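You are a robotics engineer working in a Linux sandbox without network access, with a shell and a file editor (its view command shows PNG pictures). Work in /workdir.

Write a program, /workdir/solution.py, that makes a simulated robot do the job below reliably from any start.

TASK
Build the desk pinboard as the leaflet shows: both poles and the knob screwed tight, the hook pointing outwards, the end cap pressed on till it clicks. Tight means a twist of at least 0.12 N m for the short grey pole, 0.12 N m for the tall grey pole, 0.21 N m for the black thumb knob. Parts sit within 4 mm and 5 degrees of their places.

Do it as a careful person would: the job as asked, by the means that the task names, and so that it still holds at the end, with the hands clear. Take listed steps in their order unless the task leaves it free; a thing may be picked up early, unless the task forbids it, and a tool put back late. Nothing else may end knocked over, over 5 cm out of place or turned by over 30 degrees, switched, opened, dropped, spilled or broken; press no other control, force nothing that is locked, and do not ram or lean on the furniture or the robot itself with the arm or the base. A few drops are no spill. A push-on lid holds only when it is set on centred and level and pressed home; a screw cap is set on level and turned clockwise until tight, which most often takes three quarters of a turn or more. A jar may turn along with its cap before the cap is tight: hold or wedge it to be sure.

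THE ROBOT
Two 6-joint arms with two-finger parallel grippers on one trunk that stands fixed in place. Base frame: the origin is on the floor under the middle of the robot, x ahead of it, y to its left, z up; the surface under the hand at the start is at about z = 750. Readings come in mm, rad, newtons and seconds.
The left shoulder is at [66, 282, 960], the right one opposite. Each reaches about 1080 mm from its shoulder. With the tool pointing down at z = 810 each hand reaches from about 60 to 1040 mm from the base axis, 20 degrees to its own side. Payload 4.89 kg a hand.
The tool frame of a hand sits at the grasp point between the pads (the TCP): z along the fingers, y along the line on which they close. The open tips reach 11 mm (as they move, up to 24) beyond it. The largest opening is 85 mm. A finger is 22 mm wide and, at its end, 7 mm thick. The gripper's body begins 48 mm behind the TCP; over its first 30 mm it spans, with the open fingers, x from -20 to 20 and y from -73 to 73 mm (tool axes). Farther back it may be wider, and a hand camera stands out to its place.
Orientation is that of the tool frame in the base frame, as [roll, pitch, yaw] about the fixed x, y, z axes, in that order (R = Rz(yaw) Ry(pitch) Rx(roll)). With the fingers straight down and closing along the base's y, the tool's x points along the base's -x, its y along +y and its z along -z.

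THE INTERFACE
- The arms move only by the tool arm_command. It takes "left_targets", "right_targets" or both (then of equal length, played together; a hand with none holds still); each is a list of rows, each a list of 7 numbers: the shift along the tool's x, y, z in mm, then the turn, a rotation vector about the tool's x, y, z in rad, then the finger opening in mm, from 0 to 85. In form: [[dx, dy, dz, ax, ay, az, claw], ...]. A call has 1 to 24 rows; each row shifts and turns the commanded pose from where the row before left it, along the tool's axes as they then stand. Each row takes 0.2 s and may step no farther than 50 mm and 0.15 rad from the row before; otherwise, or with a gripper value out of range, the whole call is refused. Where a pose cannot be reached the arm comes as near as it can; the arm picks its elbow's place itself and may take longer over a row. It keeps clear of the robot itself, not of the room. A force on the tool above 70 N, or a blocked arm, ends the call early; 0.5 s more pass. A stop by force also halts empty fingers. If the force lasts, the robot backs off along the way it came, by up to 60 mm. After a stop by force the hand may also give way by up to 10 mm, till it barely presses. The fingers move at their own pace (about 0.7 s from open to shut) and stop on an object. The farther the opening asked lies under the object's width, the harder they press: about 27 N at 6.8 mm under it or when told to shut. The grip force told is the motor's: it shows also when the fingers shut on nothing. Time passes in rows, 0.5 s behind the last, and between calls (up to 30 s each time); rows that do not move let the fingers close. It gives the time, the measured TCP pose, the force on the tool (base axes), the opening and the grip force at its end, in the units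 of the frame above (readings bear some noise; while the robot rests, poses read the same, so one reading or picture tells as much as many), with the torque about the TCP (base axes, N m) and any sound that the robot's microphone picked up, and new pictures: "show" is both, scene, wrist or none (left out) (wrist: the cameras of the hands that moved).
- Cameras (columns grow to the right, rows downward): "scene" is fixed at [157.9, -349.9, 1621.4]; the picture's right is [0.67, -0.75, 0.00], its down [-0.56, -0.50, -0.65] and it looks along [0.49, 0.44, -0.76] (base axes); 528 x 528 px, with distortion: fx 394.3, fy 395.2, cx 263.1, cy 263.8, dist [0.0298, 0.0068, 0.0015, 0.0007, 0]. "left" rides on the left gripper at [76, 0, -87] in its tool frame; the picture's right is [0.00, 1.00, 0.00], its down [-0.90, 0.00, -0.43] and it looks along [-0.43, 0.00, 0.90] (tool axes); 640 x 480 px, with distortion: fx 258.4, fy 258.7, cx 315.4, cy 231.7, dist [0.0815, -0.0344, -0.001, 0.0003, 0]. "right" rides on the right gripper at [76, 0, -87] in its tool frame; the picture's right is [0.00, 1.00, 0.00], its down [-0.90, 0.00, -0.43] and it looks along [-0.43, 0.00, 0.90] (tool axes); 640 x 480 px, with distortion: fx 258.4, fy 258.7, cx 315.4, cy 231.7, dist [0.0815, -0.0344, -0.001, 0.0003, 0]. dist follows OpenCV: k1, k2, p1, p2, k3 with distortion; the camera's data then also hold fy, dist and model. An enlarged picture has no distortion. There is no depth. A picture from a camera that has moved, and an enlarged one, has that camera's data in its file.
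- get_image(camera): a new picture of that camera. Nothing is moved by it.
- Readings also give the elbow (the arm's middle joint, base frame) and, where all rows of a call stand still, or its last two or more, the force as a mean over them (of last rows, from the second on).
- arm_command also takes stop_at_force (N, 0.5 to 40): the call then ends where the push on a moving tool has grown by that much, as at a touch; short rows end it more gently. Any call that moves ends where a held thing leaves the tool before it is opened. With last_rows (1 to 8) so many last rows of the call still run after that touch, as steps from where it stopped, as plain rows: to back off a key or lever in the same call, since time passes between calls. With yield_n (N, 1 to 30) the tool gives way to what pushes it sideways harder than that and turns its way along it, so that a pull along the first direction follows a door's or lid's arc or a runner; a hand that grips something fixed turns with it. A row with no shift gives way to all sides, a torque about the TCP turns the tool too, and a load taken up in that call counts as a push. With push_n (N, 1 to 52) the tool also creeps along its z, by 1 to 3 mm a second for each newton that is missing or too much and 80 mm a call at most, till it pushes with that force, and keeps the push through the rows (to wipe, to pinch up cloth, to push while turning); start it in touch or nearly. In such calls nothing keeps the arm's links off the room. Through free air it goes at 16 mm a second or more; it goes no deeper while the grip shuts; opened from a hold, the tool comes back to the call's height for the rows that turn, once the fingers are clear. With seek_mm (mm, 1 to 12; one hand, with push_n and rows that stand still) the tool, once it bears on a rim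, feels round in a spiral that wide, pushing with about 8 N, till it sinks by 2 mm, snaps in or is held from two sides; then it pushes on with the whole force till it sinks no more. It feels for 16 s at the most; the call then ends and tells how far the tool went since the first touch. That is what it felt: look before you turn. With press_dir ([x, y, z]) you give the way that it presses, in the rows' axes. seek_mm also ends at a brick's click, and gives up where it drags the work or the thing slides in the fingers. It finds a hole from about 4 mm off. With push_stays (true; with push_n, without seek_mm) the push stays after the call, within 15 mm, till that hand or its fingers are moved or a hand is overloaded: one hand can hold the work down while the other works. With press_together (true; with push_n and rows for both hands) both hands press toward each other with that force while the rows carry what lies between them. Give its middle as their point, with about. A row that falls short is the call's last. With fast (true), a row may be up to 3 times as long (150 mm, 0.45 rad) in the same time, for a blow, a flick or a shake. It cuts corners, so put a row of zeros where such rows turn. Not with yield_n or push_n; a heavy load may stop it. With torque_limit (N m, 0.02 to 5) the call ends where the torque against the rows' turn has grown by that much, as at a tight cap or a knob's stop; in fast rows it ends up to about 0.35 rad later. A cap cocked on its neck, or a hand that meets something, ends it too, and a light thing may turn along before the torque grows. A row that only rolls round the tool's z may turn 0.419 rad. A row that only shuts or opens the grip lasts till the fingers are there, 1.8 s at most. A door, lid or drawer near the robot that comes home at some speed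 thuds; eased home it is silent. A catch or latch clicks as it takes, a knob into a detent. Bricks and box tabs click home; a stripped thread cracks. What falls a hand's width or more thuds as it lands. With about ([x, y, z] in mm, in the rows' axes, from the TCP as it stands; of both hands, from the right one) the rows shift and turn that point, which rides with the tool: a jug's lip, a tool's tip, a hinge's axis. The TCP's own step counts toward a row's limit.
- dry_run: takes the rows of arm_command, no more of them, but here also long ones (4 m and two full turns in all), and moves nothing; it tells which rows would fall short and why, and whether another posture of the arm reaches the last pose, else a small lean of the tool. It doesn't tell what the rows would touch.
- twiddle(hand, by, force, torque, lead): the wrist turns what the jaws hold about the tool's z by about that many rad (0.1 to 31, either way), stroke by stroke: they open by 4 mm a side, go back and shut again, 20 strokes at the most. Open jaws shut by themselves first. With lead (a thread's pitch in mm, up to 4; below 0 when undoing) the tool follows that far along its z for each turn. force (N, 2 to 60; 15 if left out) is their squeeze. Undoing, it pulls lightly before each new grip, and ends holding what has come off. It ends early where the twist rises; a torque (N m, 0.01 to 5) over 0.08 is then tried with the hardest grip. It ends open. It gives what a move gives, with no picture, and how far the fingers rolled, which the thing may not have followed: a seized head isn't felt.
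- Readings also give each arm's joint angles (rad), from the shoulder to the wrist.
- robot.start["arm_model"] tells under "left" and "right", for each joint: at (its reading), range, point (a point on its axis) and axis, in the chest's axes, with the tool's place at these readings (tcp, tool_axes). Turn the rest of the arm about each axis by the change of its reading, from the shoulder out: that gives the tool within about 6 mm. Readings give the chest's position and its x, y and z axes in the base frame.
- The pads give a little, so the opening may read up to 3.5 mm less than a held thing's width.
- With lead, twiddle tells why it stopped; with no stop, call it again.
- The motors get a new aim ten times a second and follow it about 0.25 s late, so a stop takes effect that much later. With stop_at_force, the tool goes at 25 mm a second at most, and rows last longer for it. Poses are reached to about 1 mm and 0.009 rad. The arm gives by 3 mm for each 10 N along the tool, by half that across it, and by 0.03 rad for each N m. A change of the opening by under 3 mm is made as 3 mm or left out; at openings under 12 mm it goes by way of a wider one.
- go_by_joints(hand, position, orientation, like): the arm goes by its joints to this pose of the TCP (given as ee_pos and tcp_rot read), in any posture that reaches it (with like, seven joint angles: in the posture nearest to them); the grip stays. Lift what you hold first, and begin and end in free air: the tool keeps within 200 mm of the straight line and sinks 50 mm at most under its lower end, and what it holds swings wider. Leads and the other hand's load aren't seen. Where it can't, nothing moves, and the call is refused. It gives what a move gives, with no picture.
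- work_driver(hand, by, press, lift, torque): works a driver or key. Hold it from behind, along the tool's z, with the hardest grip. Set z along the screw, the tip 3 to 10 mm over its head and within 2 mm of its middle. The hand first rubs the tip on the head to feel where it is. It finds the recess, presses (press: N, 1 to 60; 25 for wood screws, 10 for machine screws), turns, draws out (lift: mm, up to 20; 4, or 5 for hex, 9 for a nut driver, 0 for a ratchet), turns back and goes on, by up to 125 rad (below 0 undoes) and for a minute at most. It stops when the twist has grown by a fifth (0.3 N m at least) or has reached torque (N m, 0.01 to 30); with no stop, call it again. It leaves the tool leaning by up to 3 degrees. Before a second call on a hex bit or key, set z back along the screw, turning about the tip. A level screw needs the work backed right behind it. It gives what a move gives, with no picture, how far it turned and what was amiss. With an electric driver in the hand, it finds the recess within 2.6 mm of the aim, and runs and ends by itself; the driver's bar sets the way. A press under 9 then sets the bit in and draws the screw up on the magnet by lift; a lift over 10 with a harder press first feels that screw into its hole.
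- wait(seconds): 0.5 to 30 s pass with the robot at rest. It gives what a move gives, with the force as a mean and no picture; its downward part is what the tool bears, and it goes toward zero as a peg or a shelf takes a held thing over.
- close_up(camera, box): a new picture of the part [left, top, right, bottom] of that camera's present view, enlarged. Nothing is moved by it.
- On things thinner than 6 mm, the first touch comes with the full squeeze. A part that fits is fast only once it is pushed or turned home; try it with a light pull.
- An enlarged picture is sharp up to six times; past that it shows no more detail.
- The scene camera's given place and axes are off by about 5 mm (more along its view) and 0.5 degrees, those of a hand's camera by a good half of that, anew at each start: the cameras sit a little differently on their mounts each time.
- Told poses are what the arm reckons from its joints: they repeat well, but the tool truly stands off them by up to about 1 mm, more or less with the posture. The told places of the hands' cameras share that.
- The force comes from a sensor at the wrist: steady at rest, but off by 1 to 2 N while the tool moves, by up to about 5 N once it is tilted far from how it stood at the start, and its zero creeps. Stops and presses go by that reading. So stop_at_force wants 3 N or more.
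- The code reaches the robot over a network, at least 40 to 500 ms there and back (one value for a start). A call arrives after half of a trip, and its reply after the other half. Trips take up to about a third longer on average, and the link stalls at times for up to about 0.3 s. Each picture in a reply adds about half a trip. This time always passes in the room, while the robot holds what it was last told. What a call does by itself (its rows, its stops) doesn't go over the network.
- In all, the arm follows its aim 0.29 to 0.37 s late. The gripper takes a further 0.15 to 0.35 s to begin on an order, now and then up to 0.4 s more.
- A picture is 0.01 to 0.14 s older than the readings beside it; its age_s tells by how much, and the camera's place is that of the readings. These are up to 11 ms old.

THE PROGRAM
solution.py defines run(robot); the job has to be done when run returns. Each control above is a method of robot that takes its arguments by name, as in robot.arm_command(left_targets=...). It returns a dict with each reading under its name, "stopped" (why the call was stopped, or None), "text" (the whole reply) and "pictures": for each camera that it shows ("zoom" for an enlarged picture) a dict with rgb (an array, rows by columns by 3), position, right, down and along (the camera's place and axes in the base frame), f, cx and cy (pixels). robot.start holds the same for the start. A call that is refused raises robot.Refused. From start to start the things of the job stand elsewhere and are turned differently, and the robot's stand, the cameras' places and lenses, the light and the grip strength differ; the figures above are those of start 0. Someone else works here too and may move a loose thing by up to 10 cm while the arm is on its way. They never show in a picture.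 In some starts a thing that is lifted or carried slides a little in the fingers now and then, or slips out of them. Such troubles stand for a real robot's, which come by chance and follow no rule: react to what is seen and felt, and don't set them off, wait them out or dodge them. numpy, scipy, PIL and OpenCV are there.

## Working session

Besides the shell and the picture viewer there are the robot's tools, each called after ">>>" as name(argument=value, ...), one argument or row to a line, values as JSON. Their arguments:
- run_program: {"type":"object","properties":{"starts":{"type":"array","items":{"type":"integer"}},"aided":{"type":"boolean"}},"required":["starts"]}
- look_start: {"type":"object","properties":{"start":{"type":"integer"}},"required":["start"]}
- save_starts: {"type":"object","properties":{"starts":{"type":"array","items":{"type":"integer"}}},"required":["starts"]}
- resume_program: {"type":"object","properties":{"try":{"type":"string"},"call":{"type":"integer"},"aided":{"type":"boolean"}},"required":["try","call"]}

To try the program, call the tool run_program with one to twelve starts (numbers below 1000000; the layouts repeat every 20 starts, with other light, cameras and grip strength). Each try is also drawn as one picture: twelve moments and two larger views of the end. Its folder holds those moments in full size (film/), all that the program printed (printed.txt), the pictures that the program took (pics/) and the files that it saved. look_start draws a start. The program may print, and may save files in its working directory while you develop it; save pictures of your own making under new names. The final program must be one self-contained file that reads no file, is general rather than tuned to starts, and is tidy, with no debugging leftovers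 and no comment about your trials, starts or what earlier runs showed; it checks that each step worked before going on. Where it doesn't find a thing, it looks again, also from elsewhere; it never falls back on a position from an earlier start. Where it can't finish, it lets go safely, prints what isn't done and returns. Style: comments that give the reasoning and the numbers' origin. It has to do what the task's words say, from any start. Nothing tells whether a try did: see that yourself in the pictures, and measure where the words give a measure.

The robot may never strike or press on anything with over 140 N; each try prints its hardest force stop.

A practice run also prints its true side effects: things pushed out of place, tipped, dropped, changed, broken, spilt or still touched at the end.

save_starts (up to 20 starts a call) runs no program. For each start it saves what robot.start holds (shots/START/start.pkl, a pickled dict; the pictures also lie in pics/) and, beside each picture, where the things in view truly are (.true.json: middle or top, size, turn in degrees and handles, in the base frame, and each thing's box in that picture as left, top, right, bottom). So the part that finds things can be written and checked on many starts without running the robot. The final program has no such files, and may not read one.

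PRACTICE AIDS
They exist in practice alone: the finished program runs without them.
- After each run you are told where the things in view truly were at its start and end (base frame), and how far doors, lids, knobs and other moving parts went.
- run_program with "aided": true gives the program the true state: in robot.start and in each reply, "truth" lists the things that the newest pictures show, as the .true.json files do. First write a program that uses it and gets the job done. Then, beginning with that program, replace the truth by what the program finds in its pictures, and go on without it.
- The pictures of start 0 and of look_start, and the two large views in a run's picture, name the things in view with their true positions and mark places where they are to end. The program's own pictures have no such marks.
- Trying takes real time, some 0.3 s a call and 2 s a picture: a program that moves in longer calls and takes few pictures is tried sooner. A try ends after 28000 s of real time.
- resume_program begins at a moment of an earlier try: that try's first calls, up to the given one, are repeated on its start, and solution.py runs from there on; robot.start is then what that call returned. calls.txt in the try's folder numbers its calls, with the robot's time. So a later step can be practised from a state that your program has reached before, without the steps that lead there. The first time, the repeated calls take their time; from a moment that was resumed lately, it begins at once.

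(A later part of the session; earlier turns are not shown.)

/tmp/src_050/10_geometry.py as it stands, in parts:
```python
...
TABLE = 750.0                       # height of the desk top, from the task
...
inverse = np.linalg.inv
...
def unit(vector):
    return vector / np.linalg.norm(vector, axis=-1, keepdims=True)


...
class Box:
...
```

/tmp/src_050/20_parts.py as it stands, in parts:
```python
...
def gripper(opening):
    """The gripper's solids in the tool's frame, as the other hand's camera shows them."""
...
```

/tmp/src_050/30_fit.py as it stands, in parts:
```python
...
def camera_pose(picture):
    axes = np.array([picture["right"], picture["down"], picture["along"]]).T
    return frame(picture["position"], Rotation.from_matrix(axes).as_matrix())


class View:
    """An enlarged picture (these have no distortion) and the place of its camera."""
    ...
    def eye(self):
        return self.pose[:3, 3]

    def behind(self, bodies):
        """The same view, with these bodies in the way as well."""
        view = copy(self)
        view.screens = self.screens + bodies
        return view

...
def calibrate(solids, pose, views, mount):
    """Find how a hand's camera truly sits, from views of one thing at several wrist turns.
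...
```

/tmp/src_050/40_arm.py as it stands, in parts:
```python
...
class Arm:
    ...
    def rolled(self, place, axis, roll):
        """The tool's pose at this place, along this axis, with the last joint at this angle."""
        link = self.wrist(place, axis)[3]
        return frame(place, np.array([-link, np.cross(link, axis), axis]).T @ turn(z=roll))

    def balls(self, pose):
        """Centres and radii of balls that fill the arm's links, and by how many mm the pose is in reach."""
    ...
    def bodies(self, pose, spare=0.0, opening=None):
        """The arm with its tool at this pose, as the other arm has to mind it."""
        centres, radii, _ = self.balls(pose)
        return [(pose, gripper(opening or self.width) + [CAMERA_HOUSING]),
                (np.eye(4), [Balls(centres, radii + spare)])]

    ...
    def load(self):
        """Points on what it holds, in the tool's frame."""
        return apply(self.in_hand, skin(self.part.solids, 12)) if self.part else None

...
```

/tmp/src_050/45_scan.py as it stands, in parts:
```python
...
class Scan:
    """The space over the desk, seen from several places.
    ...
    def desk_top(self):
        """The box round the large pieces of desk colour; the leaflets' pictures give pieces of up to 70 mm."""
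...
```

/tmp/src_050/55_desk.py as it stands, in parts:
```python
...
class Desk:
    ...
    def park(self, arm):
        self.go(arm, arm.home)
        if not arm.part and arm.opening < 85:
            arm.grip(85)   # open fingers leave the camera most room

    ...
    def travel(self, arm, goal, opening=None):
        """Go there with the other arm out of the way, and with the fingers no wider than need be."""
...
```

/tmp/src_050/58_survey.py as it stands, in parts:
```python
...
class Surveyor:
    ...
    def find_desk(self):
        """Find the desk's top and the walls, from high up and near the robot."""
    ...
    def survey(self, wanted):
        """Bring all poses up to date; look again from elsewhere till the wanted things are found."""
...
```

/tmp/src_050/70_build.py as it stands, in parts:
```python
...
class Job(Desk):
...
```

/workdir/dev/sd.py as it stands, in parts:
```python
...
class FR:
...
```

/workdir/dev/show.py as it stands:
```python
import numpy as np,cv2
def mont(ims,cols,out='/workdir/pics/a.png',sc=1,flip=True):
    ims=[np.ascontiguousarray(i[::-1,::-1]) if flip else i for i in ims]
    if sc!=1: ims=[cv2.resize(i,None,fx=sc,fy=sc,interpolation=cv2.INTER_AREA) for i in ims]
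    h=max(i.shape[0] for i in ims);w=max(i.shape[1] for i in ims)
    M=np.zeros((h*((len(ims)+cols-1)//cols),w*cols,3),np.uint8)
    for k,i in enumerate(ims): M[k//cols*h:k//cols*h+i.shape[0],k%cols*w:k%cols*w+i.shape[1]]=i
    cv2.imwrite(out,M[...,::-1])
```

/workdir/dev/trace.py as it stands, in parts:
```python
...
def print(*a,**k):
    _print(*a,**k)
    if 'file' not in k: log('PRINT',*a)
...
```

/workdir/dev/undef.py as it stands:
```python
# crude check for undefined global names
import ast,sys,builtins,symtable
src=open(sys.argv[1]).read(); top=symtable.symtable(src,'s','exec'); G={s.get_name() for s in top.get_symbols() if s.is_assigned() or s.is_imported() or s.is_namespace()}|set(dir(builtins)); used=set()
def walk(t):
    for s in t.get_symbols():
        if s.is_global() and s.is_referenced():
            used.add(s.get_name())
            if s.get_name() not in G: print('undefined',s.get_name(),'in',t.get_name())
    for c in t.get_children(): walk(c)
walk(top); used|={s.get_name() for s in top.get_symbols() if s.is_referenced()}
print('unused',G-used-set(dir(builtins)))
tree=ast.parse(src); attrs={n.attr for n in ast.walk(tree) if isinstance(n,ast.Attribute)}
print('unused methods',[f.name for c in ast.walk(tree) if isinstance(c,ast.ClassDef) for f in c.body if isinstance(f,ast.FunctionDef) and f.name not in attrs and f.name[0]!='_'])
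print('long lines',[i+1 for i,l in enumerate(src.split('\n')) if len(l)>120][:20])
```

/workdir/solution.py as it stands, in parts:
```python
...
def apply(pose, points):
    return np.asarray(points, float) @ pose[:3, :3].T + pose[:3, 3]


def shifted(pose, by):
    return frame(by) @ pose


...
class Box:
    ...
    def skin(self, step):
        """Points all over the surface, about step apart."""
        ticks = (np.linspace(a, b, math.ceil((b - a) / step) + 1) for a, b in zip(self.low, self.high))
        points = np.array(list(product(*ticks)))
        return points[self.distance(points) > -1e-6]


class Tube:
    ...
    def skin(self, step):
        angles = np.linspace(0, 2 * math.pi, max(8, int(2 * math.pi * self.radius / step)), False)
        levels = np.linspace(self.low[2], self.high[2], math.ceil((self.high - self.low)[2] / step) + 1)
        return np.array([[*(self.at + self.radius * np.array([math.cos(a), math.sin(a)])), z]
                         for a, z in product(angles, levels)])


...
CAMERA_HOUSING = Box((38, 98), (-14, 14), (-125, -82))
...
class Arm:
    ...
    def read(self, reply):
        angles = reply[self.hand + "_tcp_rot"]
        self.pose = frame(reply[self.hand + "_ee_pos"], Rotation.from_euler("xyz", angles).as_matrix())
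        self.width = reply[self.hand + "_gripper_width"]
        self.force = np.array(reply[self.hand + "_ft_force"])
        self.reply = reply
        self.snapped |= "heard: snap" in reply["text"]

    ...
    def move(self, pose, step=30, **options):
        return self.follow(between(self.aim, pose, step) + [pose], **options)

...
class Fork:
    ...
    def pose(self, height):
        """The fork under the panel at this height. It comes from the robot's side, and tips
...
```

```bash
cd /workdir && cat dev/lib.py && cat > dev/pv.py <<'E'
"""views of a plain run's own pictures"""
from sd import *
import json
class FRun:
    def __init__(s,n): s.start=pickle.load(open(f'/workdir/shots/{n%20}/start.pkl','rb'))
def pic(run,n):
    d=json.load(open(f'/workdir/runs/{run}/pics/{n:03d}_zoom.json')); d['rgb']=cv2.imread(f'/workdir/runs/{run}/pics/{n:03d}_zoom.png')[...,::-1].copy(); return d
def pview(run,n,arm):
    d=pic(run,n); tool=camera_pose(d)@inverse(arm.camera); return View(d,arm.hand,arm.mount,[(tool,gripper(85))])
def tool(run,n,arm): return camera_pose(pic(run,n))@inverse(arm.camera)
def nums(run): return sorted(int(f.split('/')[-1].split('_')[0]) for f in glob.glob(f'/workdir/runs/{run}/pics/*_zoom.json'))
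def top_of(run):
    job=Job(FRun(int(run.split('start')[1].split('_')[0]))); n=nums(run)[:2]; A=job.arms
    T=[tool(run,k,a) for k,a in zip(n,A)]
    views=[pview(run,k,a).behind(o.bodies(t)) for k,a,o,t in zip(n,A,A[::-1],T[::-1])]
    room=Box((300,1200),(-950,950),(TABLE,TABLE)); scan=Scan(views,room,{},Box((600,850),(-600,550),(TABLE,TABLE)))
    return job,scan,scan.desk_top(),views
if __name__=='__main__':
    for run in sys.argv[1:]:
        job,scan,top,views=top_of(run); print(run,top.low,top.high,top.high-top.low)
E
cd dev && python pv.py $(cd ../runs; ls -d 04[789]_* 05[01]_*)
```

```text
import glob,pickle,sys
for f in sorted(glob.glob('/workdir/src/*.py')): exec(compile(open(f).read(),f,'exec'))
from show import mont
np.set_printoptions(precision=2,suppress=True,linewidth=170)
def draw(view,solids,pose,im=None,col=(255,0,0),up=1):
    im=cv2.resize(view.rgb,None,fx=up,fy=up,interpolation=cv2.INTER_CUBIC) if im is None else im
    e=Edges(view,solids,pose)
    for u,v in (e.pixels+.5)*up-.5: cv2.circle(im,(int(round(u*16)),int(round(v*16))),12,col,-1,cv2.LINE_AA,4)
    return im
def tpose(t,off=(0,0),z=750):
    R=turn(z=math.radians(t['yaw'])); return frame(np.array([*t['centre'][:2],z])+R@[*off,0],R)
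047_start208 [ 400. -834.  750.] [872. 618. 750.] [ 472. 1452.    0.]
047_start209 [ 448. -858.  750.] [924. 574. 750.] [ 476. 1432.    0.]
047_start214 [ 448. -858.  750.] [920. 586. 750.] [ 472. 1444.    0.]
047_start215 [ 500. -970.  750.] [976. 674. 750.] [ 476. 1644.    0.]
047_start217 [ 448. -862.  750.] [924. 570. 750.] [ 476. 1432.    0.]
047_start219 [ 400. -970.  750.] [876. 674. 750.] [ 476. 1644.    0.]
048_start200 [ 452. -858.  750.] [924. 578. 750.] [ 472. 1436.    0.]
048_start201 [ 356. -970.  750.] [832. 678. 750.] [ 476. 1648.    0.]
048_start202 [ 348. -806.  750.] [828. 574. 750.] [ 480. 1380.    0.]
048_start203 [ 448. -858.  750.] [924. 590. 750.] [ 476. 1448.    0.]
048_start204 [ 540. -970.  750.] [1028.  678.  750.] [ 488. 1648.    0.]
048_start205 [ 452. -858.  750.] [924. 574. 750.] [ 472. 1432.    0.]
049_start206 [ 500. -890.  750.] [984. 578. 750.] [ 484. 1468.    0.]
049_start207 [ 548. -910.  750.] [1028.  578.  750.] [ 480. 1488.    0.]
049_start210 [ 452. -858.  750.] [924. 578. 750.] [ 472. 1436.    0.]
049_start211 [ 452. -862.  750.] [924. 574. 750.] [ 472. 1436.    0.]
049_start212 [ 500. -890.  750.] [976. 578. 750.] [ 476. 1468.    0.]
049_start213 [ 504. -886.  750.] [980. 626. 750.] [ 476. 1512.    0.]
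050_start216 [ 548. -970.  750.] [1028.  674.  750.] [ 480. 1644.    0.]
050_start218 [ 500. -970.  750.] [980. 686. 750.] [ 480. 1656.    0.]
050_start226 [ 492. -882.  750.] [976. 566. 750.] [ 484. 1448.    0.]
050_start230 [ 448. -858.  750.] [928. 586. 750.] [ 480. 1444.    0.]
050_start231 [ 444. -862.  750.] [924. 578. 750.] [ 480. 1440.    0.]
050_start234 [ 448. -858.  750.] [920. 578. 750.] [ 472. 1436.    0.]
051_start221 [ 344. -970.  750.] [824. 670. 750.] [ 480. 1640.    0.]
051_start223 [ 452. -858.  750.] [928. 578. 750.] [ 476. 1436.    0.]
051_start228 [ 396. -826.  750.] [880. 630. 750.] [ 484. 1456.    0.]
051_start232 [ 500. -886.  750.] [988. 578. 750.] [ 488. 1464.    0.]
051_start237 [ 444. -862.  750.] [928. 578. 750.] [ 484. 1440.    0.]
051_start239 [ 400. -970.  750.] [876. 670. 750.] [ 476. 1640.    0.]
```

```bash
cd /workdir && cat build.sh && cat > dev/probe232.py <<'E'

def run(robot):
    np.set_printoptions(precision=1,suppress=True,linewidth=200)
    print(robot.start['text'])
    robot.get_image(camera='scene'); robot.get_image(camera='left')
    a=object.__new__(Arm); a.robot,a.hand,a.side=robot,'left',1; a.root=np.array([66,282,960.]); a.snapped=False; a.read(robot.start); a.aim=a.pose; a.opening=a.width; a.touching=True
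    def ext(tag):
        for name,solids in (('gripper',gripper(a.width)),('camera',[CAMERA_HOUSING])):
            p=apply(a.pose,skin(solids,3)); i=p[:,0].argmax(); print(tag,name,'max x at',p[i],'tool',apply(inverse(a.pose),p[i]),'lowest',p[:,2].min(),'min y',p[:,1].min())
        print(tag,'pose',a.pose[:3].round(2).tolist(),'F',a.force,'T',a.reply['left_ft_torque'])
    ext('after stop')
    a.move(shifted(a.aim,(-15,0,0)),5)
    print(a.move(shifted(a.aim,(100,0,0)),2.5,stop_at_force=5)); ext('touch')
    robot.get_image(camera='scene'); robot.get_image(camera='left')
    a.move(shifted(a.aim,(-60,0,0)),5)
E
./build.sh dev/probe232.py && python dev/undef.py solution.py
```

```text
#!/bin/sh
# usage: build.sh [extra files]; concatenates the sources (and extras) into solution.py
cd /workdir; cat src/*.py "$@" > solution.py; python3 -c "import ast;ast.parse(open('solution.py').read())"
unused {'run'}
unused methods []
long lines [2465, 2468]
```

>>> resume_program(
  try="051_start232",
  call=687,
)

```text
start 232: the program ran to its end; ended at 1846 s after 7 calls; force stops 2, the hardest at 148 N; side effects: none; picture: runs/052_start232/film.png
truly, at the start (base frame, mm): pinboard base middle [716.0, 30.0, 765.0], turned -93.0 degrees; pen ledge middle [586.0, 33.0, 760.0], turned -90.0 degrees; pink felt panel middle [806.0, 375.0, 816.0], turned -90.0 degrees; headset hook middle [887.0, 147.0, 761.0], turned 124.0 degrees; purple spacer middle [809.0, 14.0, 772.0], turned 76.0 degrees; small maple shelf middle [604.0, 295.0, 761.0], turned -112.0 degrees; teal pen cup middle [722.0, 292.0, 781.0], turned 81.0 degrees; short grey pole middle [689.0, -296.0, 828.0], turned -92.0 degrees; tall grey pole middle [687.0, -360.0, 857.0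], turned -92.0 degrees; cream end cap middle [542.0, -158.0, 760.0], turned -4.0 degrees; black thumb knob middle [559.0, -316.0, 760.0], turned 68.0 degrees; pole block middle [688.0, -328.0, 768.0], turned -92.0 degrees; pinboard leaflet middle [908.0, -135.0, 895.0], turned -90.0 degrees; panel rest middle [806.0, 375.0, 764.0], turned -90.0 degrees; board wiper middle [610.0, -485.0, 760.0], turned 4.0 degrees; yellow card pack middle [750.0, -485.0, 760.0], turned -6.0 degrees
truly, at the end (base frame, mm): pinboard base middle [716.0, 30.0, 765.0], turned -93.0 degrees; pen ledge middle [713.0, 30.0, 774.0], turned -93.0 degrees; pink felt panel middle [739.0, 28.0, 828.0], turned 87.0 degrees; headset hook middle [746.0, 187.0, 898.0], turned -93.0 degrees; purple spacer middle [733.0, -106.0, 910.0], turned 103.0 degrees; small maple shelf middle [604.0, 295.0, 761.0], turned -112.0 degrees; teal pen cup middle [722.0, 292.0, 781.0], turned 81.0 degrees; short grey pole middle [745.0, 163.0, 840.0], turned -19.0 degrees; tall grey pole middle [733.0, -106.0, 869.0], turned -87.0 degrees; cream end cap middle [694.0, 122.0, 781.0], turned 84.0 degrees; black thumb knob middle [559.0, -316.0, 760.0], turned 68.0 degrees; panel rest middle [806.0, 375.0, 764.0], turned -90.0 degrees; pinboard leaflet middle [908.0, -135.0, 895.0], turned -90.0 degrees
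truly, parts that move: brown kit box lid flap turns from 90 (shut) to 0 (open) degrees: 0 at the start, 0 to 0 on the way, 0 at the end; brown kit box left lid wing turns from 90 (shut) to 0 (open) degrees: 0 at the start, 0 to 0 on the way, 0 at the end; brown kit box lid turns from 90 (shut) to 0 (open) degrees: 0 at the start, 0 to 0 on the way, 0 at the end; brown kit box right lid wing turns from 90 (shut) to 0 (open) degrees: 0 at the start, 0 to 0 on the way, 0 at the end
t: 1837.7
left_ee_pos: [964.2, 286.5, 846.8]
left_tcp_rot: [-3.14, 0.524, -3.135]
left_ft_force: [-5.1, 0.7, 3.8]
left_ft_torque: [0.02, 0.06, -0.07]
left_gripper_width: 46.3
left_gripper_force: 0.1
left_joint angles: [0.0, 0.984, 0.0, 1.091, 2.599, 1.573, 0.005]
left_elbow: [414.0, 413.0, 1195.0]
right_ee_pos: [399.7, -369.7, 1200.2]
right_tcp_rot: [-3.138, 0.447, -2.291]
right_ft_force: [-0.2, -0.8, -0.6]
right_ft_torque: [0.08, 0.0, 0.03]
right_gripper_width: 84.8
right_gripper_force: 0.0
right_joint angles: [-0.616, -0.604, 0.0, 1.908, 1.356, 1.127, -1.454]
right_elbow: [-133.0, -274.8, 1310.0]
left joints allow a turn about the tool's z of: [2.967, -2.967]
chest position: [-0.3, -0.2, 960.0]
chest axes: [[1.0, 0.0, 0.0004], [0.0, 1.0, 0.0001], [-0.0004, -0.0001, 1.0]]
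stops so far: 2, the hardest at 148 N
stopped in row 12 (left hand): the force on the tool passed its limit at 148 N (the readings are from after the stop); the commanded pose is now the measured one
after stop gripper max x at [984.7 256.  833.7] tool [-11.  -30.7  21.6] lowest 822.5878078962669 min y 221.802297195066
after stop camera max x at [890.4 272.1 898.8] tool [ 38. -14. -82.] lowest 868.7441835677903 min y 271.7276140553784
after stop pose [[-0.87, -0.01, 0.5, 964.2], [-0.01, 1.0, 0.0, 286.5], [-0.5, -0.0, -0.87, 846.8]] F [-5.1  0.7  3.8] T [0.02, 0.06, -0.07]
stopped in row 8 (left hand): the force on the tool changed by as much as was asked; the commanded pose now lies on the row's line, as far along as the tool got
touch gripper max x at [984.9 255.6 832.5] tool [-11.  -30.7  21.6] lowest 821.3891072235356 min y 221.33578415457447
touch camera max x at [890.5 271.7 897.5] tool [ 38. -14. -82.] lowest 867.4183045130034 min y 271.1798613034255
touch pose [[-0.87, -0.01, 0.5, 964.4], [-0.01, 1.0, 0.0, 286.1], [-0.5, -0.0, -0.87, 845.6]] F [-0.5 -0.5  0.8] T [0.09, 0.02, 0.04]
```

```bash
cd /workdir && ls runs/052_start232/pics | tail -12; python - <<'E'
import glob,cv2,numpy as np
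fs=sorted(glob.glob('/workdir/runs/052_start232/pics/*.png'),key=lambda f:int(f.split('/')[-1].split('_')[0]))[-2:]
print(fs)
ims=[cv2.imread(f) for f in fs]; ims=[cv2.resize(i,None,fx=800/i.shape[0],fy=800/i.shape[0],interpolation=cv2.INTER_CUBIC) for i in ims]
cv2.imwrite('/workdir/pics/a.png',np.hstack(ims))
E
```

```text
745_scene.json
745_scene.png
746_left.json
746_left.png
749_scene.json
749_scene.png
750_left.json
750_left.png
['/workdir/runs/052_start232/pics/749_scene.png', '/workdir/runs/052_start232/pics/750_left.png']
```

View /workdir/pics/a.png

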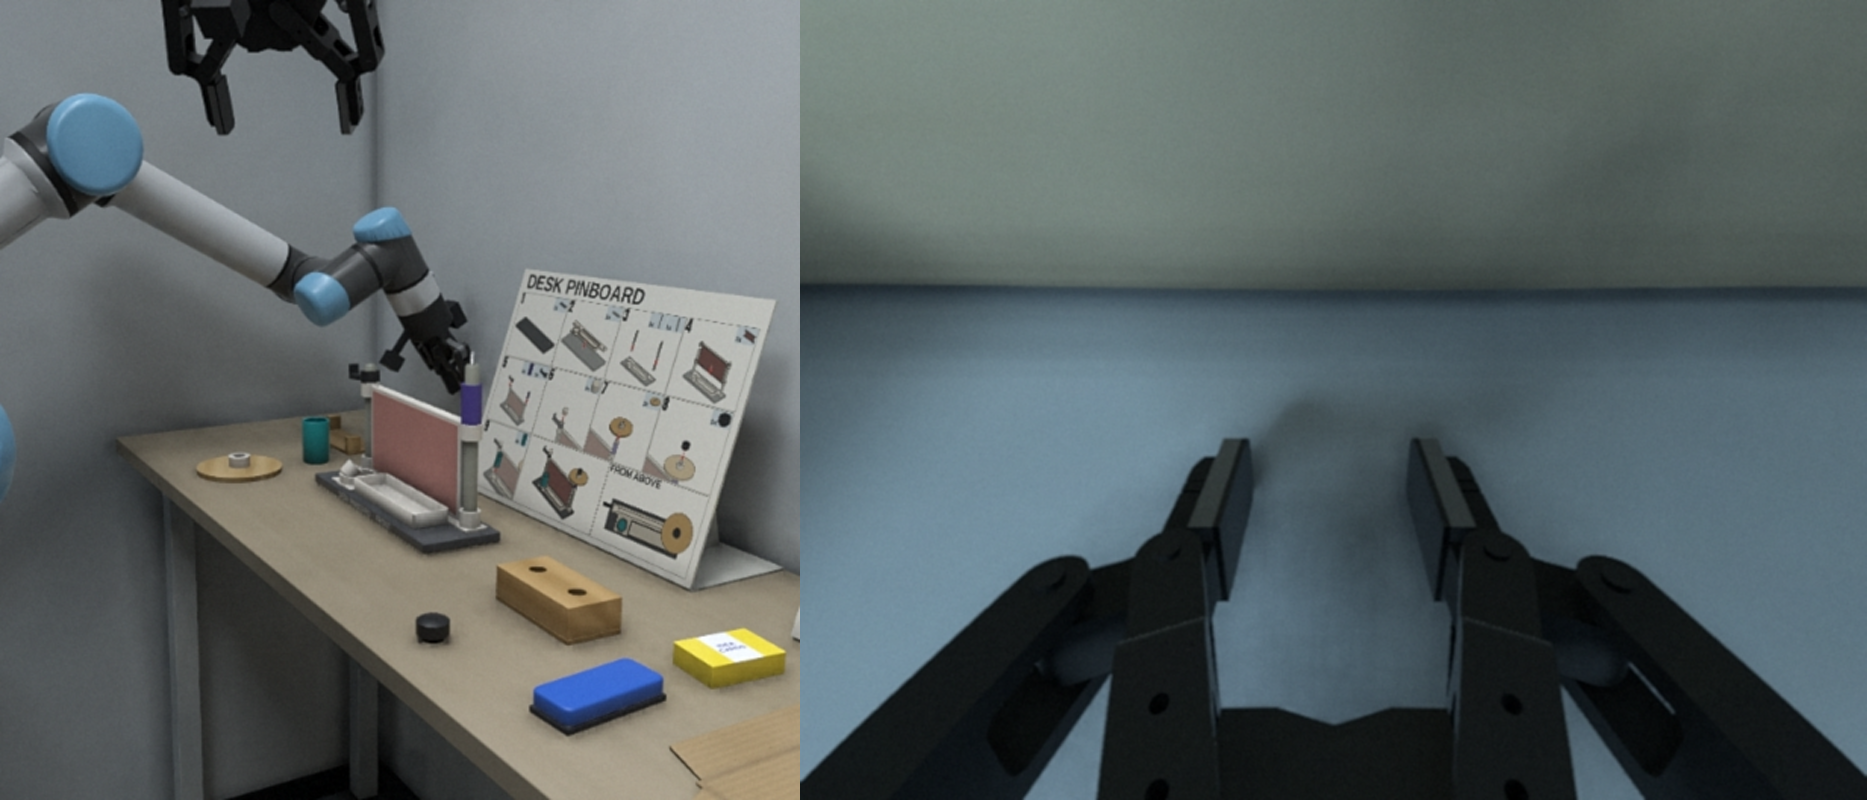

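```bash
cd /workdir
cat > dev/probe_wall.py <<'E'

def run(robot):
    np.set_printoptions(precision=1,suppress=True,linewidth=200)
    import pickle
    job=Job(robot); job.surveyor.find_desk(); print('top',job.top.low,job.top.high)
    job.surveyor.calibrate(); job.surveyor.survey([job.base]); 
    print('wiper',[t.pose[:3,3] for t in job.things if t.name=='wiper'])
    try: t=job.surveyor.scan.desk_top(); print('top2',t.low,t.high)
    except Exception as e: print(e)
    a=job.arms[0]; back,left=job.top.high[:2]
    for k,axis,place in ((1,unit(np.array([.25,.8,-.55])),(back-220,left-60,1000)),(0,unit(np.array([.7,0,-.7])),(back-60,left-250,950))):
        pose=a.rolled(np.array(place,float),axis,0); c,r,m=a.balls(pose)
        print('balls reach',(c[:,k]+r).max(),'margin',m,'hand',apply(pose,skin(gripper(0),3))[:,k].max(),'cam',apply(pose,CAMERA_HOUSING.skin(3))[:,k].max())
        if m<0 or (c[:,k]+r).max()>place[k]+5: continue
        job.travel(a,pose,0)
        print(a.move(shifted(a.aim,90*np.eye(3)[k]),2.5,stop_at_force=5))
        print('touch',k,apply(a.pose,skin(gripper(0),3))[:,k].max(),a.force)
        a.move(pose,5)
    job.park(a)
E
./build.sh dev/probe_wall.py && python - <<'E'
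import sys; sys.path.insert(0,'/workdir/dev')
from sd import *
for n,(back,left) in ((0,(924,578)),(1,(832,678)),(7,(1028,578))):
    a=Arm(FR(n),'left')
    for k,axis,place in ((1,unit(np.array([.25,.8,-.55])),(back-220,left-60,1000)),(0,unit(np.array([.7,0,-.7])),(back-60,left-250,950))):
        pose=a.rolled(np.array(place,float),axis,0); c,r,m=a.balls(pose)
        print(place,'balls reach',(c[:,k]+r).max(),'margin',m,'hand',apply(pose,skin(gripper(0),3))[:,k].max(),'cam',apply(pose,CAMERA_HOUSING.skin(3))[:,k].max())
E
```

```text
(704, 518, 1000) balls reach 516.6794248156103 margin 12.048588926595539 hand 542.2027285816849 cam 458.7313166933281
(864, 328, 950) balls reach 783.3065658240483 margin 85.28527853551356 hand 888.9078850571002 cam 779.644386884963
(612, 618, 1000) balls reach 595.2598720138594 margin 20.47423873810972 hand 643.6490344488959 cam 552.2618109095662
(772, 428, 950) balls reach 691.3065658240483 margin 71.47250787348047 hand 797.5266233425139 cam 689.4955249964312
(808, 518, 1000) balls reach 517.6378457779078 margin 11.74356320500004 hand 542.1136060082334 cam 459.0703978997129
(968, 328, 950) balls reach 887.3065658240483 margin 85.95524455255394 hand 992.8745454456433 cam 883.5699493717791
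```

>>> resume_program(
  try="048_start200",
  call=1,
)

```text
start 200: the program crashed; ended at 2 s after 0 calls; force stops 0; side effects: none; picture: runs/053_start200/film.png
truly, at the start (base frame, mm): pinboard base middle [666.0, -25.0, 765.0], turned -89.0 degrees; pen ledge middle [519.0, 93.0, 760.0], turned -87.0 degrees; pink felt panel middle [776.0, 353.0, 816.0], turned -89.0 degrees; headset hook middle [889.0, 271.0, 761.0], turned 86.0 degrees; purple spacer middle [492.0, -196.0, 772.0], turned 110.0 degrees; small maple shelf middle [565.0, 354.0, 761.0], turned -70.0 degrees; teal pen cup middle [641.0, 504.0, 781.0], turned -143.0 degrees; short grey pole middle [654.0, -265.0, 828.0], turned -85.0 degrees; tall grey pole middle [660.0, -328.0, 857.0], turned -85.0 degrees; cream end cap middle [561.0, -156.0, 760.0], turned -77.0 degrees; black thumb knob middle [505.0, -131.0, 760.0], turned 168.0 degrees; pole block middle [657.0, -297.0, 768.0], turned -85.0 degrees; pinboard leaflet middle [817.0, -101.0, 895.0], turned -92.0 degrees; panel rest middle [776.0, 353.0, 764.0], turned -89.0 degrees; board wiper middle [560.0, -485.0, 760.0], turned 4.0 degrees
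truly, at the end (base frame, mm): pinboard base middle [666.0, -25.0, 765.0], turned -89.0 degrees; pen ledge middle [519.0, 93.0, 760.0], turned -87.0 degrees; pink felt panel middle [776.0, 353.0, 816.0], turned -89.0 degrees; headset hook middle [889.0, 271.0, 761.0], turned 86.0 degrees; purple spacer middle [492.0, -196.0, 772.0], turned 110.0 degrees; small maple shelf middle [565.0, 354.0, 761.0], turned -70.0 degrees; teal pen cup middle [641.0, 504.0, 781.0], turned -143.0 degrees; short grey pole middle [654.0, -265.0, 828.0], turned -85.0 degrees; tall grey pole middle [660.0, -328.0, 857.0], turned -85.0 degrees; cream end cap middle [561.0, -156.0, 760.0], turned -77.0 degrees; black thumb knob middle [505.0, -131.0, 760.0], turned 168.0 degrees; pole block middle [657.0, -297.0, 768.0], turned -85.0 degrees; pinboard leaflet middle [817.0, -101.0, 895.0], turned -92.0 degrees; board wiper middle [560.0, -485.0, 760.0], turned 4.0 degrees
Traceback (most recent call last):
  File "solution.py", line 2464, in run
    job=Job(robot); job.surveyor.find_desk(); print('top',job.top.low,job.top.high)
  File "solution.py", line 1964, in __init__
    super().__init__(robot)
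    ~~~~~~~~~~~~~~~~^^^^^^^
  File "solution.py", line 1349, in __init__
    self.arms = [Arm(robot, "left"), Arm(robot, "right")]
                 ~~~^^^^^^^^^^^^^^^
  File "solution.py", line 793, in __init__
    self.lens = robot.start["pictures"][hand]
                ~~~~~~~~~~~~~~~~~~~~~~~^^^^^^
KeyError: 'left'
```

>>> resume_program(
  try="048_start201",
  call=1,
)

```text
start 201: the program crashed; ended at 2 s after 0 calls; force stops 0; side effects: none; picture: runs/054_start201/film.png
truly, at the start (base frame, mm): pinboard base middle [550.0, 163.0, 765.0], turned -92.0 degrees; pen ledge middle [433.0, 171.0, 760.0], turned -89.0 degrees; pink felt panel middle [557.0, 499.0, 816.0], turned -95.0 degrees; headset hook middle [453.0, 614.0, 761.0], turned 72.0 degrees; purple spacer middle [644.0, 120.0, 772.0], turned 165.0 degrees; small maple shelf middle [407.0, 452.0, 761.0], turned -50.0 degrees; teal pen cup middle [722.0, 462.0, 781.0], turned -172.0 degrees; short grey pole middle [517.0, -201.0, 828.0], turned -70.0 degrees; tall grey pole middle [539.0, -261.0, 857.0], turned -70.0 degrees; cream end cap middle [562.0, -44.0, 760.0], turned 51.0 degrees; black thumb knob middle [547.0, -110.0, 760.0], turned 5.0 degrees; pinboard leaflet middle [759.0, 40.0, 895.0], turned -90.0 degrees; pole block middle [528.0, -231.0, 768.0], turned -70.0 degrees; panel rest middle [557.0, 499.0, 764.0], turned -95.0 degrees; yellow card pack middle [600.0, -385.0, 760.0], turned -6.0 degrees; board wiper middle [460.0, -385.0, 760.0], turned 4.0 degrees
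truly, at the end (base frame, mm): pinboard base middle [550.0, 163.0, 765.0], turned -92.0 degrees; pen ledge middle [433.0, 171.0, 760.0], turned -89.0 degrees; pink felt panel middle [557.0, 499.0, 816.0], turned -95.0 degrees; headset hook middle [453.0, 614.0, 761.0], turned 72.0 degrees; purple spacer middle [644.0, 120.0, 772.0], turned 165.0 degrees; small maple shelf middle [407.0, 452.0, 761.0], turned -50.0 degrees; teal pen cup middle [722.0, 462.0, 781.0], turned -172.0 degrees; short grey pole middle [517.0, -201.0, 828.0], turned -70.0 degrees; tall grey pole middle [539.0, -261.0, 857.0], turned -70.0 degrees; cream end cap middle [562.0, -44.0, 760.0], turned 51.0 degrees; black thumb knob middle [547.0, -110.0, 760.0], turned 5.0 degrees; pinboard leaflet middle [759.0, 40.0, 895.0], turned -90.0 degrees; pole block middle [528.0, -231.0, 768.0], turned -70.0 degrees; yellow card pack middle [600.0, -385.0, 760.0], turned -6.0 degrees; board wiper middle [460.0, -385.0, 760.0], turned 4.0 degrees
Traceback (most recent call last):
  File "solution.py", line 2464, in run
    job=Job(robot); job.surveyor.find_desk(); print('top',job.top.low,job.top.high)
  File "solution.py", line 1964, in __init__
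    super().__init__(robot)
    ~~~~~~~~~~~~~~~~^^^^^^^
  File "solution.py", line 1349, in __init__
    self.arms = [Arm(robot, "left"), Arm(robot, "right")]
                 ~~~^^^^^^^^^^^^^^^
  File "solution.py", line 793, in __init__
    self.lens = robot.start["pictures"][hand]
                ~~~~~~~~~~~~~~~~~~~~~~~^^^^^^
KeyError: 'left'
```

>>> run_program(
  starts=[0,1,8,232],
)

```text
start 0: the program ran to its end; ended at 159 s after 66 calls; force stops 0; side effects: none; picture: runs/055_start0/film.png
truly, at the start (base frame, mm): pinboard base middle [666.0, -25.0, 765.0], turned -89.0 degrees; pen ledge middle [519.0, 93.0, 760.0], turned -87.0 degrees; pink felt panel middle [776.0, 353.0, 816.0], turned -89.0 degrees; headset hook middle [889.0, 271.0, 761.0], turned 86.0 degrees; purple spacer middle [492.0, -196.0, 772.0], turned 110.0 degrees; small maple shelf middle [565.0, 354.0, 761.0], turned -70.0 degrees; teal pen cup middle [641.0, 504.0, 781.0], turned -143.0 degrees; short grey pole middle [654.0, -265.0, 828.0], turned -85.0 degrees; tall grey pole middle [660.0, -328.0, 857.0], turned -85.0 degrees; cream end cap middle [561.0, -156.0, 760.0], turned -77.0 degrees; black thumb knob middle [505.0, -131.0, 760.0], turned 168.0 degrees; pinboard leaflet middle [817.0, -101.0, 895.0], turned -92.0 degrees; pole block middle [657.0, -297.0, 768.0], turned -85.0 degrees; yellow card pack middle [700.0, -485.0, 760.0], turned -6.0 degrees; panel rest middle [776.0, 353.0, 764.0], turned -89.0 degrees; board wiper middle [560.0, -485.0, 760.0], turned 4.0 degrees
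truly, at the end (base frame, mm): pinboard base middle [666.0, -25.0, 765.0], turned -89.0 degrees; pen ledge middle [519.0, 93.0, 760.0], turned -87.0 degrees; pink felt panel middle [776.0, 353.0, 816.0], turned -89.0 degrees; headset hook middle [889.0, 271.0, 761.0], turned 86.0 degrees; purple spacer middle [492.0, -196.0, 772.0], turned 110.0 degrees; small maple shelf middle [565.0, 354.0, 761.0], turned -70.0 degrees; teal pen cup middle [641.0, 504.0, 781.0], turned -143.0 degrees; short grey pole middle [654.0, -265.0, 828.0], turned -85.0 degrees; tall grey pole middle [660.0, -328.0, 857.0], turned -85.0 degrees; cream end cap middle [561.0, -156.0, 760.0], turned -77.0 degrees; black thumb knob middle [505.0, -131.0, 760.0], turned 168.0 degrees
top [ 448. -962.  750.] [928. 582. 750.]
wiper [array([ 559. , -485.6,  750. ])]
top2 [ 452. -982.  750.] [944. 578. 750.]
balls reach 520.0757122665192 margin 12.244253369032332 hand 546.257588821327 cam 462.5199071578735
stopped in row 24 (left hand): the force on the tool changed by as much as was asked; the commanded pose now lies on the row's line, as far along as the tool got
touch 1 601.799525398677 [-0.1 -3.   0.9]
balls reach 787.3065658240483 margin 84.86781093019067 hand 892.9284969498472 cam 783.6914214010027
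stopped in row 19 (left hand): the force on the tool changed by as much as was asked; the commanded pose now lies on the row's line, as far along as the tool got
touch 0 935.2079435270958 [-1.1 -0.4 -0.6]

start 1: the program ran to its end; ended at 191 s after 66 calls; force stops 0; side effects: none; picture: runs/055_start1/film.png
truly, at the start (base frame, mm): pinboard base middle [550.0, 164.0, 765.0], turned -92.0 degrees; pen ledge middle [433.0, 171.0, 760.0], turned -89.0 degrees; pink felt panel middle [557.0, 499.0, 816.0], turned -95.0 degrees; headset hook middle [453.0, 614.0, 761.0], turned 72.0 degrees; purple spacer middle [644.0, 120.0, 772.0], turned 165.0 degrees; small maple shelf middle [406.0, 452.0, 761.0], turned -50.0 degrees; teal pen cup middle [722.0, 462.0, 781.0], turned -172.0 degrees; short grey pole middle [517.0, -201.0, 828.0], turned -70.0 degrees; tall grey pole middle [539.0, -261.0, 857.0], turned -70.0 degrees; cream end cap middle [562.0, -44.0, 760.0], turned 51.0 degrees; black thumb knob middle [547.0, -110.0, 760.0], turned 5.0 degrees; pole block middle [528.0, -231.0, 768.0], turned -70.0 degrees; pinboard leaflet middle [759.0, 40.0, 895.0], turned -90.0 degrees; panel rest middle [557.0, 499.0, 764.0], turned -95.0 degrees; yellow card pack middle [600.0, -385.0, 760.0], turned -6.0 degrees; board wiper middle [460.0, -385.0, 760.0], turned 4.0 degrees
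truly, at the end (base frame, mm): pinboard base middle [550.0, 164.0, 765.0], turned -92.0 degrees; pen ledge middle [433.0, 171.0, 760.0], turned -89.0 degrees; pink felt panel middle [557.0, 499.0, 816.0], turned -95.0 degrees; headset hook middle [453.0, 614.0, 761.0], turned 72.0 degrees; purple spacer middle [644.0, 120.0, 772.0], turned 165.0 degrees; small maple shelf middle [406.0, 452.0, 761.0], turned -50.0 degrees; teal pen cup middle [722.0, 462.0, 781.0], turned -172.0 degrees; short grey pole middle [517.0, -201.0, 828.0], turned -70.0 degrees; tall grey pole middle [539.0, -261.0, 857.0], turned -70.0 degrees; cream end cap middle [562.0, -44.0, 760.0], turned 51.0 degrees; black thumb knob middle [547.0, -110.0, 760.0], turned 5.0 degrees; board wiper middle [460.0, -385.0, 760.0], turned 4.0 degrees
top [  348. -1070.   750.] [820. 678. 750.]
wiper [array([ 457.8, -385. ,  750. ])]
top2 [  348. -1030.   750.] [836. 678. 750.]
balls reach 594.5091787820559 margin 20.817014600150006 hand 643.684355288639 cam 552.0724298479442
stopped in row 24 (left hand): the force on the tool changed by as much as was asked; the commanded pose now lies on the row's line, as far along as the tool got
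touch 1 701.8033799205161 [ 1.2  0.2 -0.7]
balls reach 679.3065658240483 margin 71.05386944024411 hand 785.5433718344727 cam 677.5623125383642
stopped in row 22 (left hand): the force on the tool changed by as much as was asked; the commanded pose now lies on the row's line, as far along as the tool got
touch 0 835.1232137936604 [1.3 0.  0.1]

start 8: the program ran to its end; ended at 159 s after 66 calls; force stops 0; side effects: none; picture: runs/055_start8/film.png
truly, at the start (base frame, mm): pinboard base middle [645.0, 57.0, 765.0], turned 102.0 degrees; pen ledge middle [482.0, 99.0, 760.0], turned -88.0 degrees; pink felt panel middle [707.0, 412.0, 816.0], turned -80.0 degrees; headset hook middle [499.0, 496.0, 761.0], turned -21.0 degrees; purple spacer middle [480.0, -167.0, 772.0], turned 9.0 degrees; small maple shelf middle [513.0, 389.0, 761.0], turned 92.0 degrees; teal pen cup middle [588.0, 563.0, 781.0], turned 67.0 degrees; short grey pole middle [550.0, -203.0, 828.0], turned -90.0 degrees; tall grey pole middle [550.0, -267.0, 857.0], turned -90.0 degrees; cream end cap middle [490.0, -105.0, 760.0], turned 178.0 degrees; black thumb knob middle [596.0, -345.0, 760.0], turned 98.0 degrees; pole block middle [550.0, -235.0, 768.0], turned -90.0 degrees; panel rest middle [707.0, 412.0, 764.0], turned -80.0 degrees; pinboard leaflet middle [809.0, -10.0, 895.0], turned -90.0 degrees; board wiper middle [510.0, -435.0, 760.0], turned 4.0 degrees
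truly, at the end (base frame, mm): pinboard base middle [645.0, 57.0, 765.0], turned 102.0 degrees; pen ledge middle [482.0, 99.0, 760.0], turned -88.0 degrees; pink felt panel middle [707.0, 412.0, 816.0], turned -80.0 degrees; headset hook middle [499.0, 496.0, 761.0], turned -21.0 degrees; purple spacer middle [480.0, -167.0, 772.0], turned 9.0 degrees; small maple shelf middle [513.0, 389.0, 761.0], turned 92.0 degrees; teal pen cup middle [588.0, 563.0, 781.0], turned 67.0 degrees; short grey pole middle [550.0, -203.0, 828.0], turned -90.0 degrees; tall grey pole middle [550.0, -267.0, 857.0], turned -90.0 degrees; cream end cap middle [490.0, -105.0, 760.0], turned 178.0 degrees; black thumb knob middle [596.0, -345.0, 760.0], turned 98.0 degrees
top [ 400. -934.  750.] [876. 630. 750.]
wiper [array([ 508.6, -435.9,  750. ])]
top2 [ 400. -934.  750.] [892. 626. 750.]
balls reach 558.6377961895159 margin 15.640422944898159 hand 594.998418090569 cam 507.4355392867529
stopped in row 24 (left hand): the force on the tool changed by as much as was asked; the commanded pose now lies on the row's line, as far along as the tool got
touch 1 651.5623124582397 [-0.4 -1.9 -4.5]
balls reach 735.3065658240483 margin 78.55997453167333 hand 841.2252030557424 cam 732.4659314386662
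stopped in row 20 (left hand): the force on the tool changed by as much as was asked; the commanded pose now lies on the row's line, as far along as the tool got
touch 0 885.3358009502165 [-2.5  1.  -2.5]

start 232: the program ran to its end; ended at 162 s after 67 calls; force stops 0; side effects: none; picture: runs/055_start232/film.png
truly, at the start (base frame, mm): pinboard base middle [716.0, 30.0, 765.0], turned -93.0 degrees; pen ledge middle [586.0, 33.0, 760.0], turned -90.0 degrees; pink felt panel middle [806.0, 375.0, 816.0], turned -90.0 degrees; headset hook middle [887.0, 147.0, 761.0], turned 124.0 degrees; purple spacer middle [809.0, 14.0, 772.0], turned 76.0 degrees; small maple shelf middle [604.0, 295.0, 761.0], turned -112.0 degrees; teal pen cup middle [722.0, 292.0, 781.0], turned 81.0 degrees; short grey pole middle [689.0, -296.0, 828.0], turned -92.0 degrees; tall grey pole middle [687.0, -360.0, 857.0], turned -92.0 degrees; cream end cap middle [542.0, -158.0, 760.0], turned -4.0 degrees; black thumb knob middle [559.0, -316.0, 760.0], turned 68.0 degrees; pole block middle [688.0, -328.0, 768.0], turned -92.0 degrees; pinboard leaflet middle [908.0, -135.0, 895.0], turned -90.0 degrees; panel rest middle [806.0, 375.0, 764.0], turned -90.0 degrees; board wiper middle [610.0, -485.0, 760.0], turned 4.0 degrees; yellow card pack middle [750.0, -485.0, 760.0], turned -6.0 degrees
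truly, at the end (base frame, mm): pinboard base middle [716.0, 30.0, 765.0], turned -93.0 degrees; pen ledge middle [586.0, 33.0, 760.0], turned -90.0 degrees; pink felt panel middle [806.0, 375.0, 816.0], turned -90.0 degrees; headset hook middle [887.0, 147.0, 761.0], turned 124.0 degrees; purple spacer middle [809.0, 14.0, 772.0], turned 76.0 degrees; small maple shelf middle [604.0, 295.0, 761.0], turned -112.0 degrees; teal pen cup middle [722.0, 292.0, 781.0], turned 81.0 degrees; short grey pole middle [689.0, -296.0, 828.0], turned -92.0 degrees; tall grey pole middle [687.0, -360.0, 857.0], turned -92.0 degrees; cream end cap middle [542.0, -158.0, 760.0], turned -4.0 degrees; black thumb knob middle [559.0, -316.0, 760.0], turned 68.0 degrees
top [ 500. -986.  750.] [988. 578. 750.]
wiper [array([ 610.1, -486. ,  750. ])]
top2 [  500. -1006.   750.] [992. 578. 750.]
balls reach 517.2917001455781 margin 11.85293049554158 hand 542.1460841781458 cam 458.94744547491894
stopped in row 3 (left hand): the force on the tool changed by as much as was asked; the commanded pose now lies on the row's line, as far along as the tool got
touch 1 601.4311143046575 [-2.4 -3.5 -3.7]
balls reach 847.3065658240483 margin 85.71104984185928 hand 952.8867347393864 cam 843.5969325385092
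stopped in row 15 (left hand): the force on the tool changed by as much as was asked; the commanded pose now lies on the row's line, as far along as the tool got
touch 0 985.3115057244603 [-1.1 -0.7  0.5]
```

```bash
cd /workdir && cp /tmp/plain_050.py solution.py
cd dev && python - <<'E'
from pv import *
ims=[]
for run in ('051_start232','049_start206','055_start1','050_start218'):
    job,scan,top,views=top_of(run)
    im=np.uint8(np.dstack([scan.bare]*3)*255); im=cv2.resize(im,None,fx=2,fy=2,interpolation=cv2.INTER_NEAREST)[::-1,::-1]
    ims.append(im)
    if run=='051_start232': V=views
big=np.vstack([np.hstack(ims[:2]),np.hstack(ims[2:])])
pics=np.hstack([cv2.resize(v.rgb[::-1,::-1,::-1],(big.shape[1]//2,int(big.shape[1]*3/8))) for v in V])
cv2.imwrite('/workdir/pics/a.png',np.vstack([big,pics]))
E
```

```text
(no output)
```

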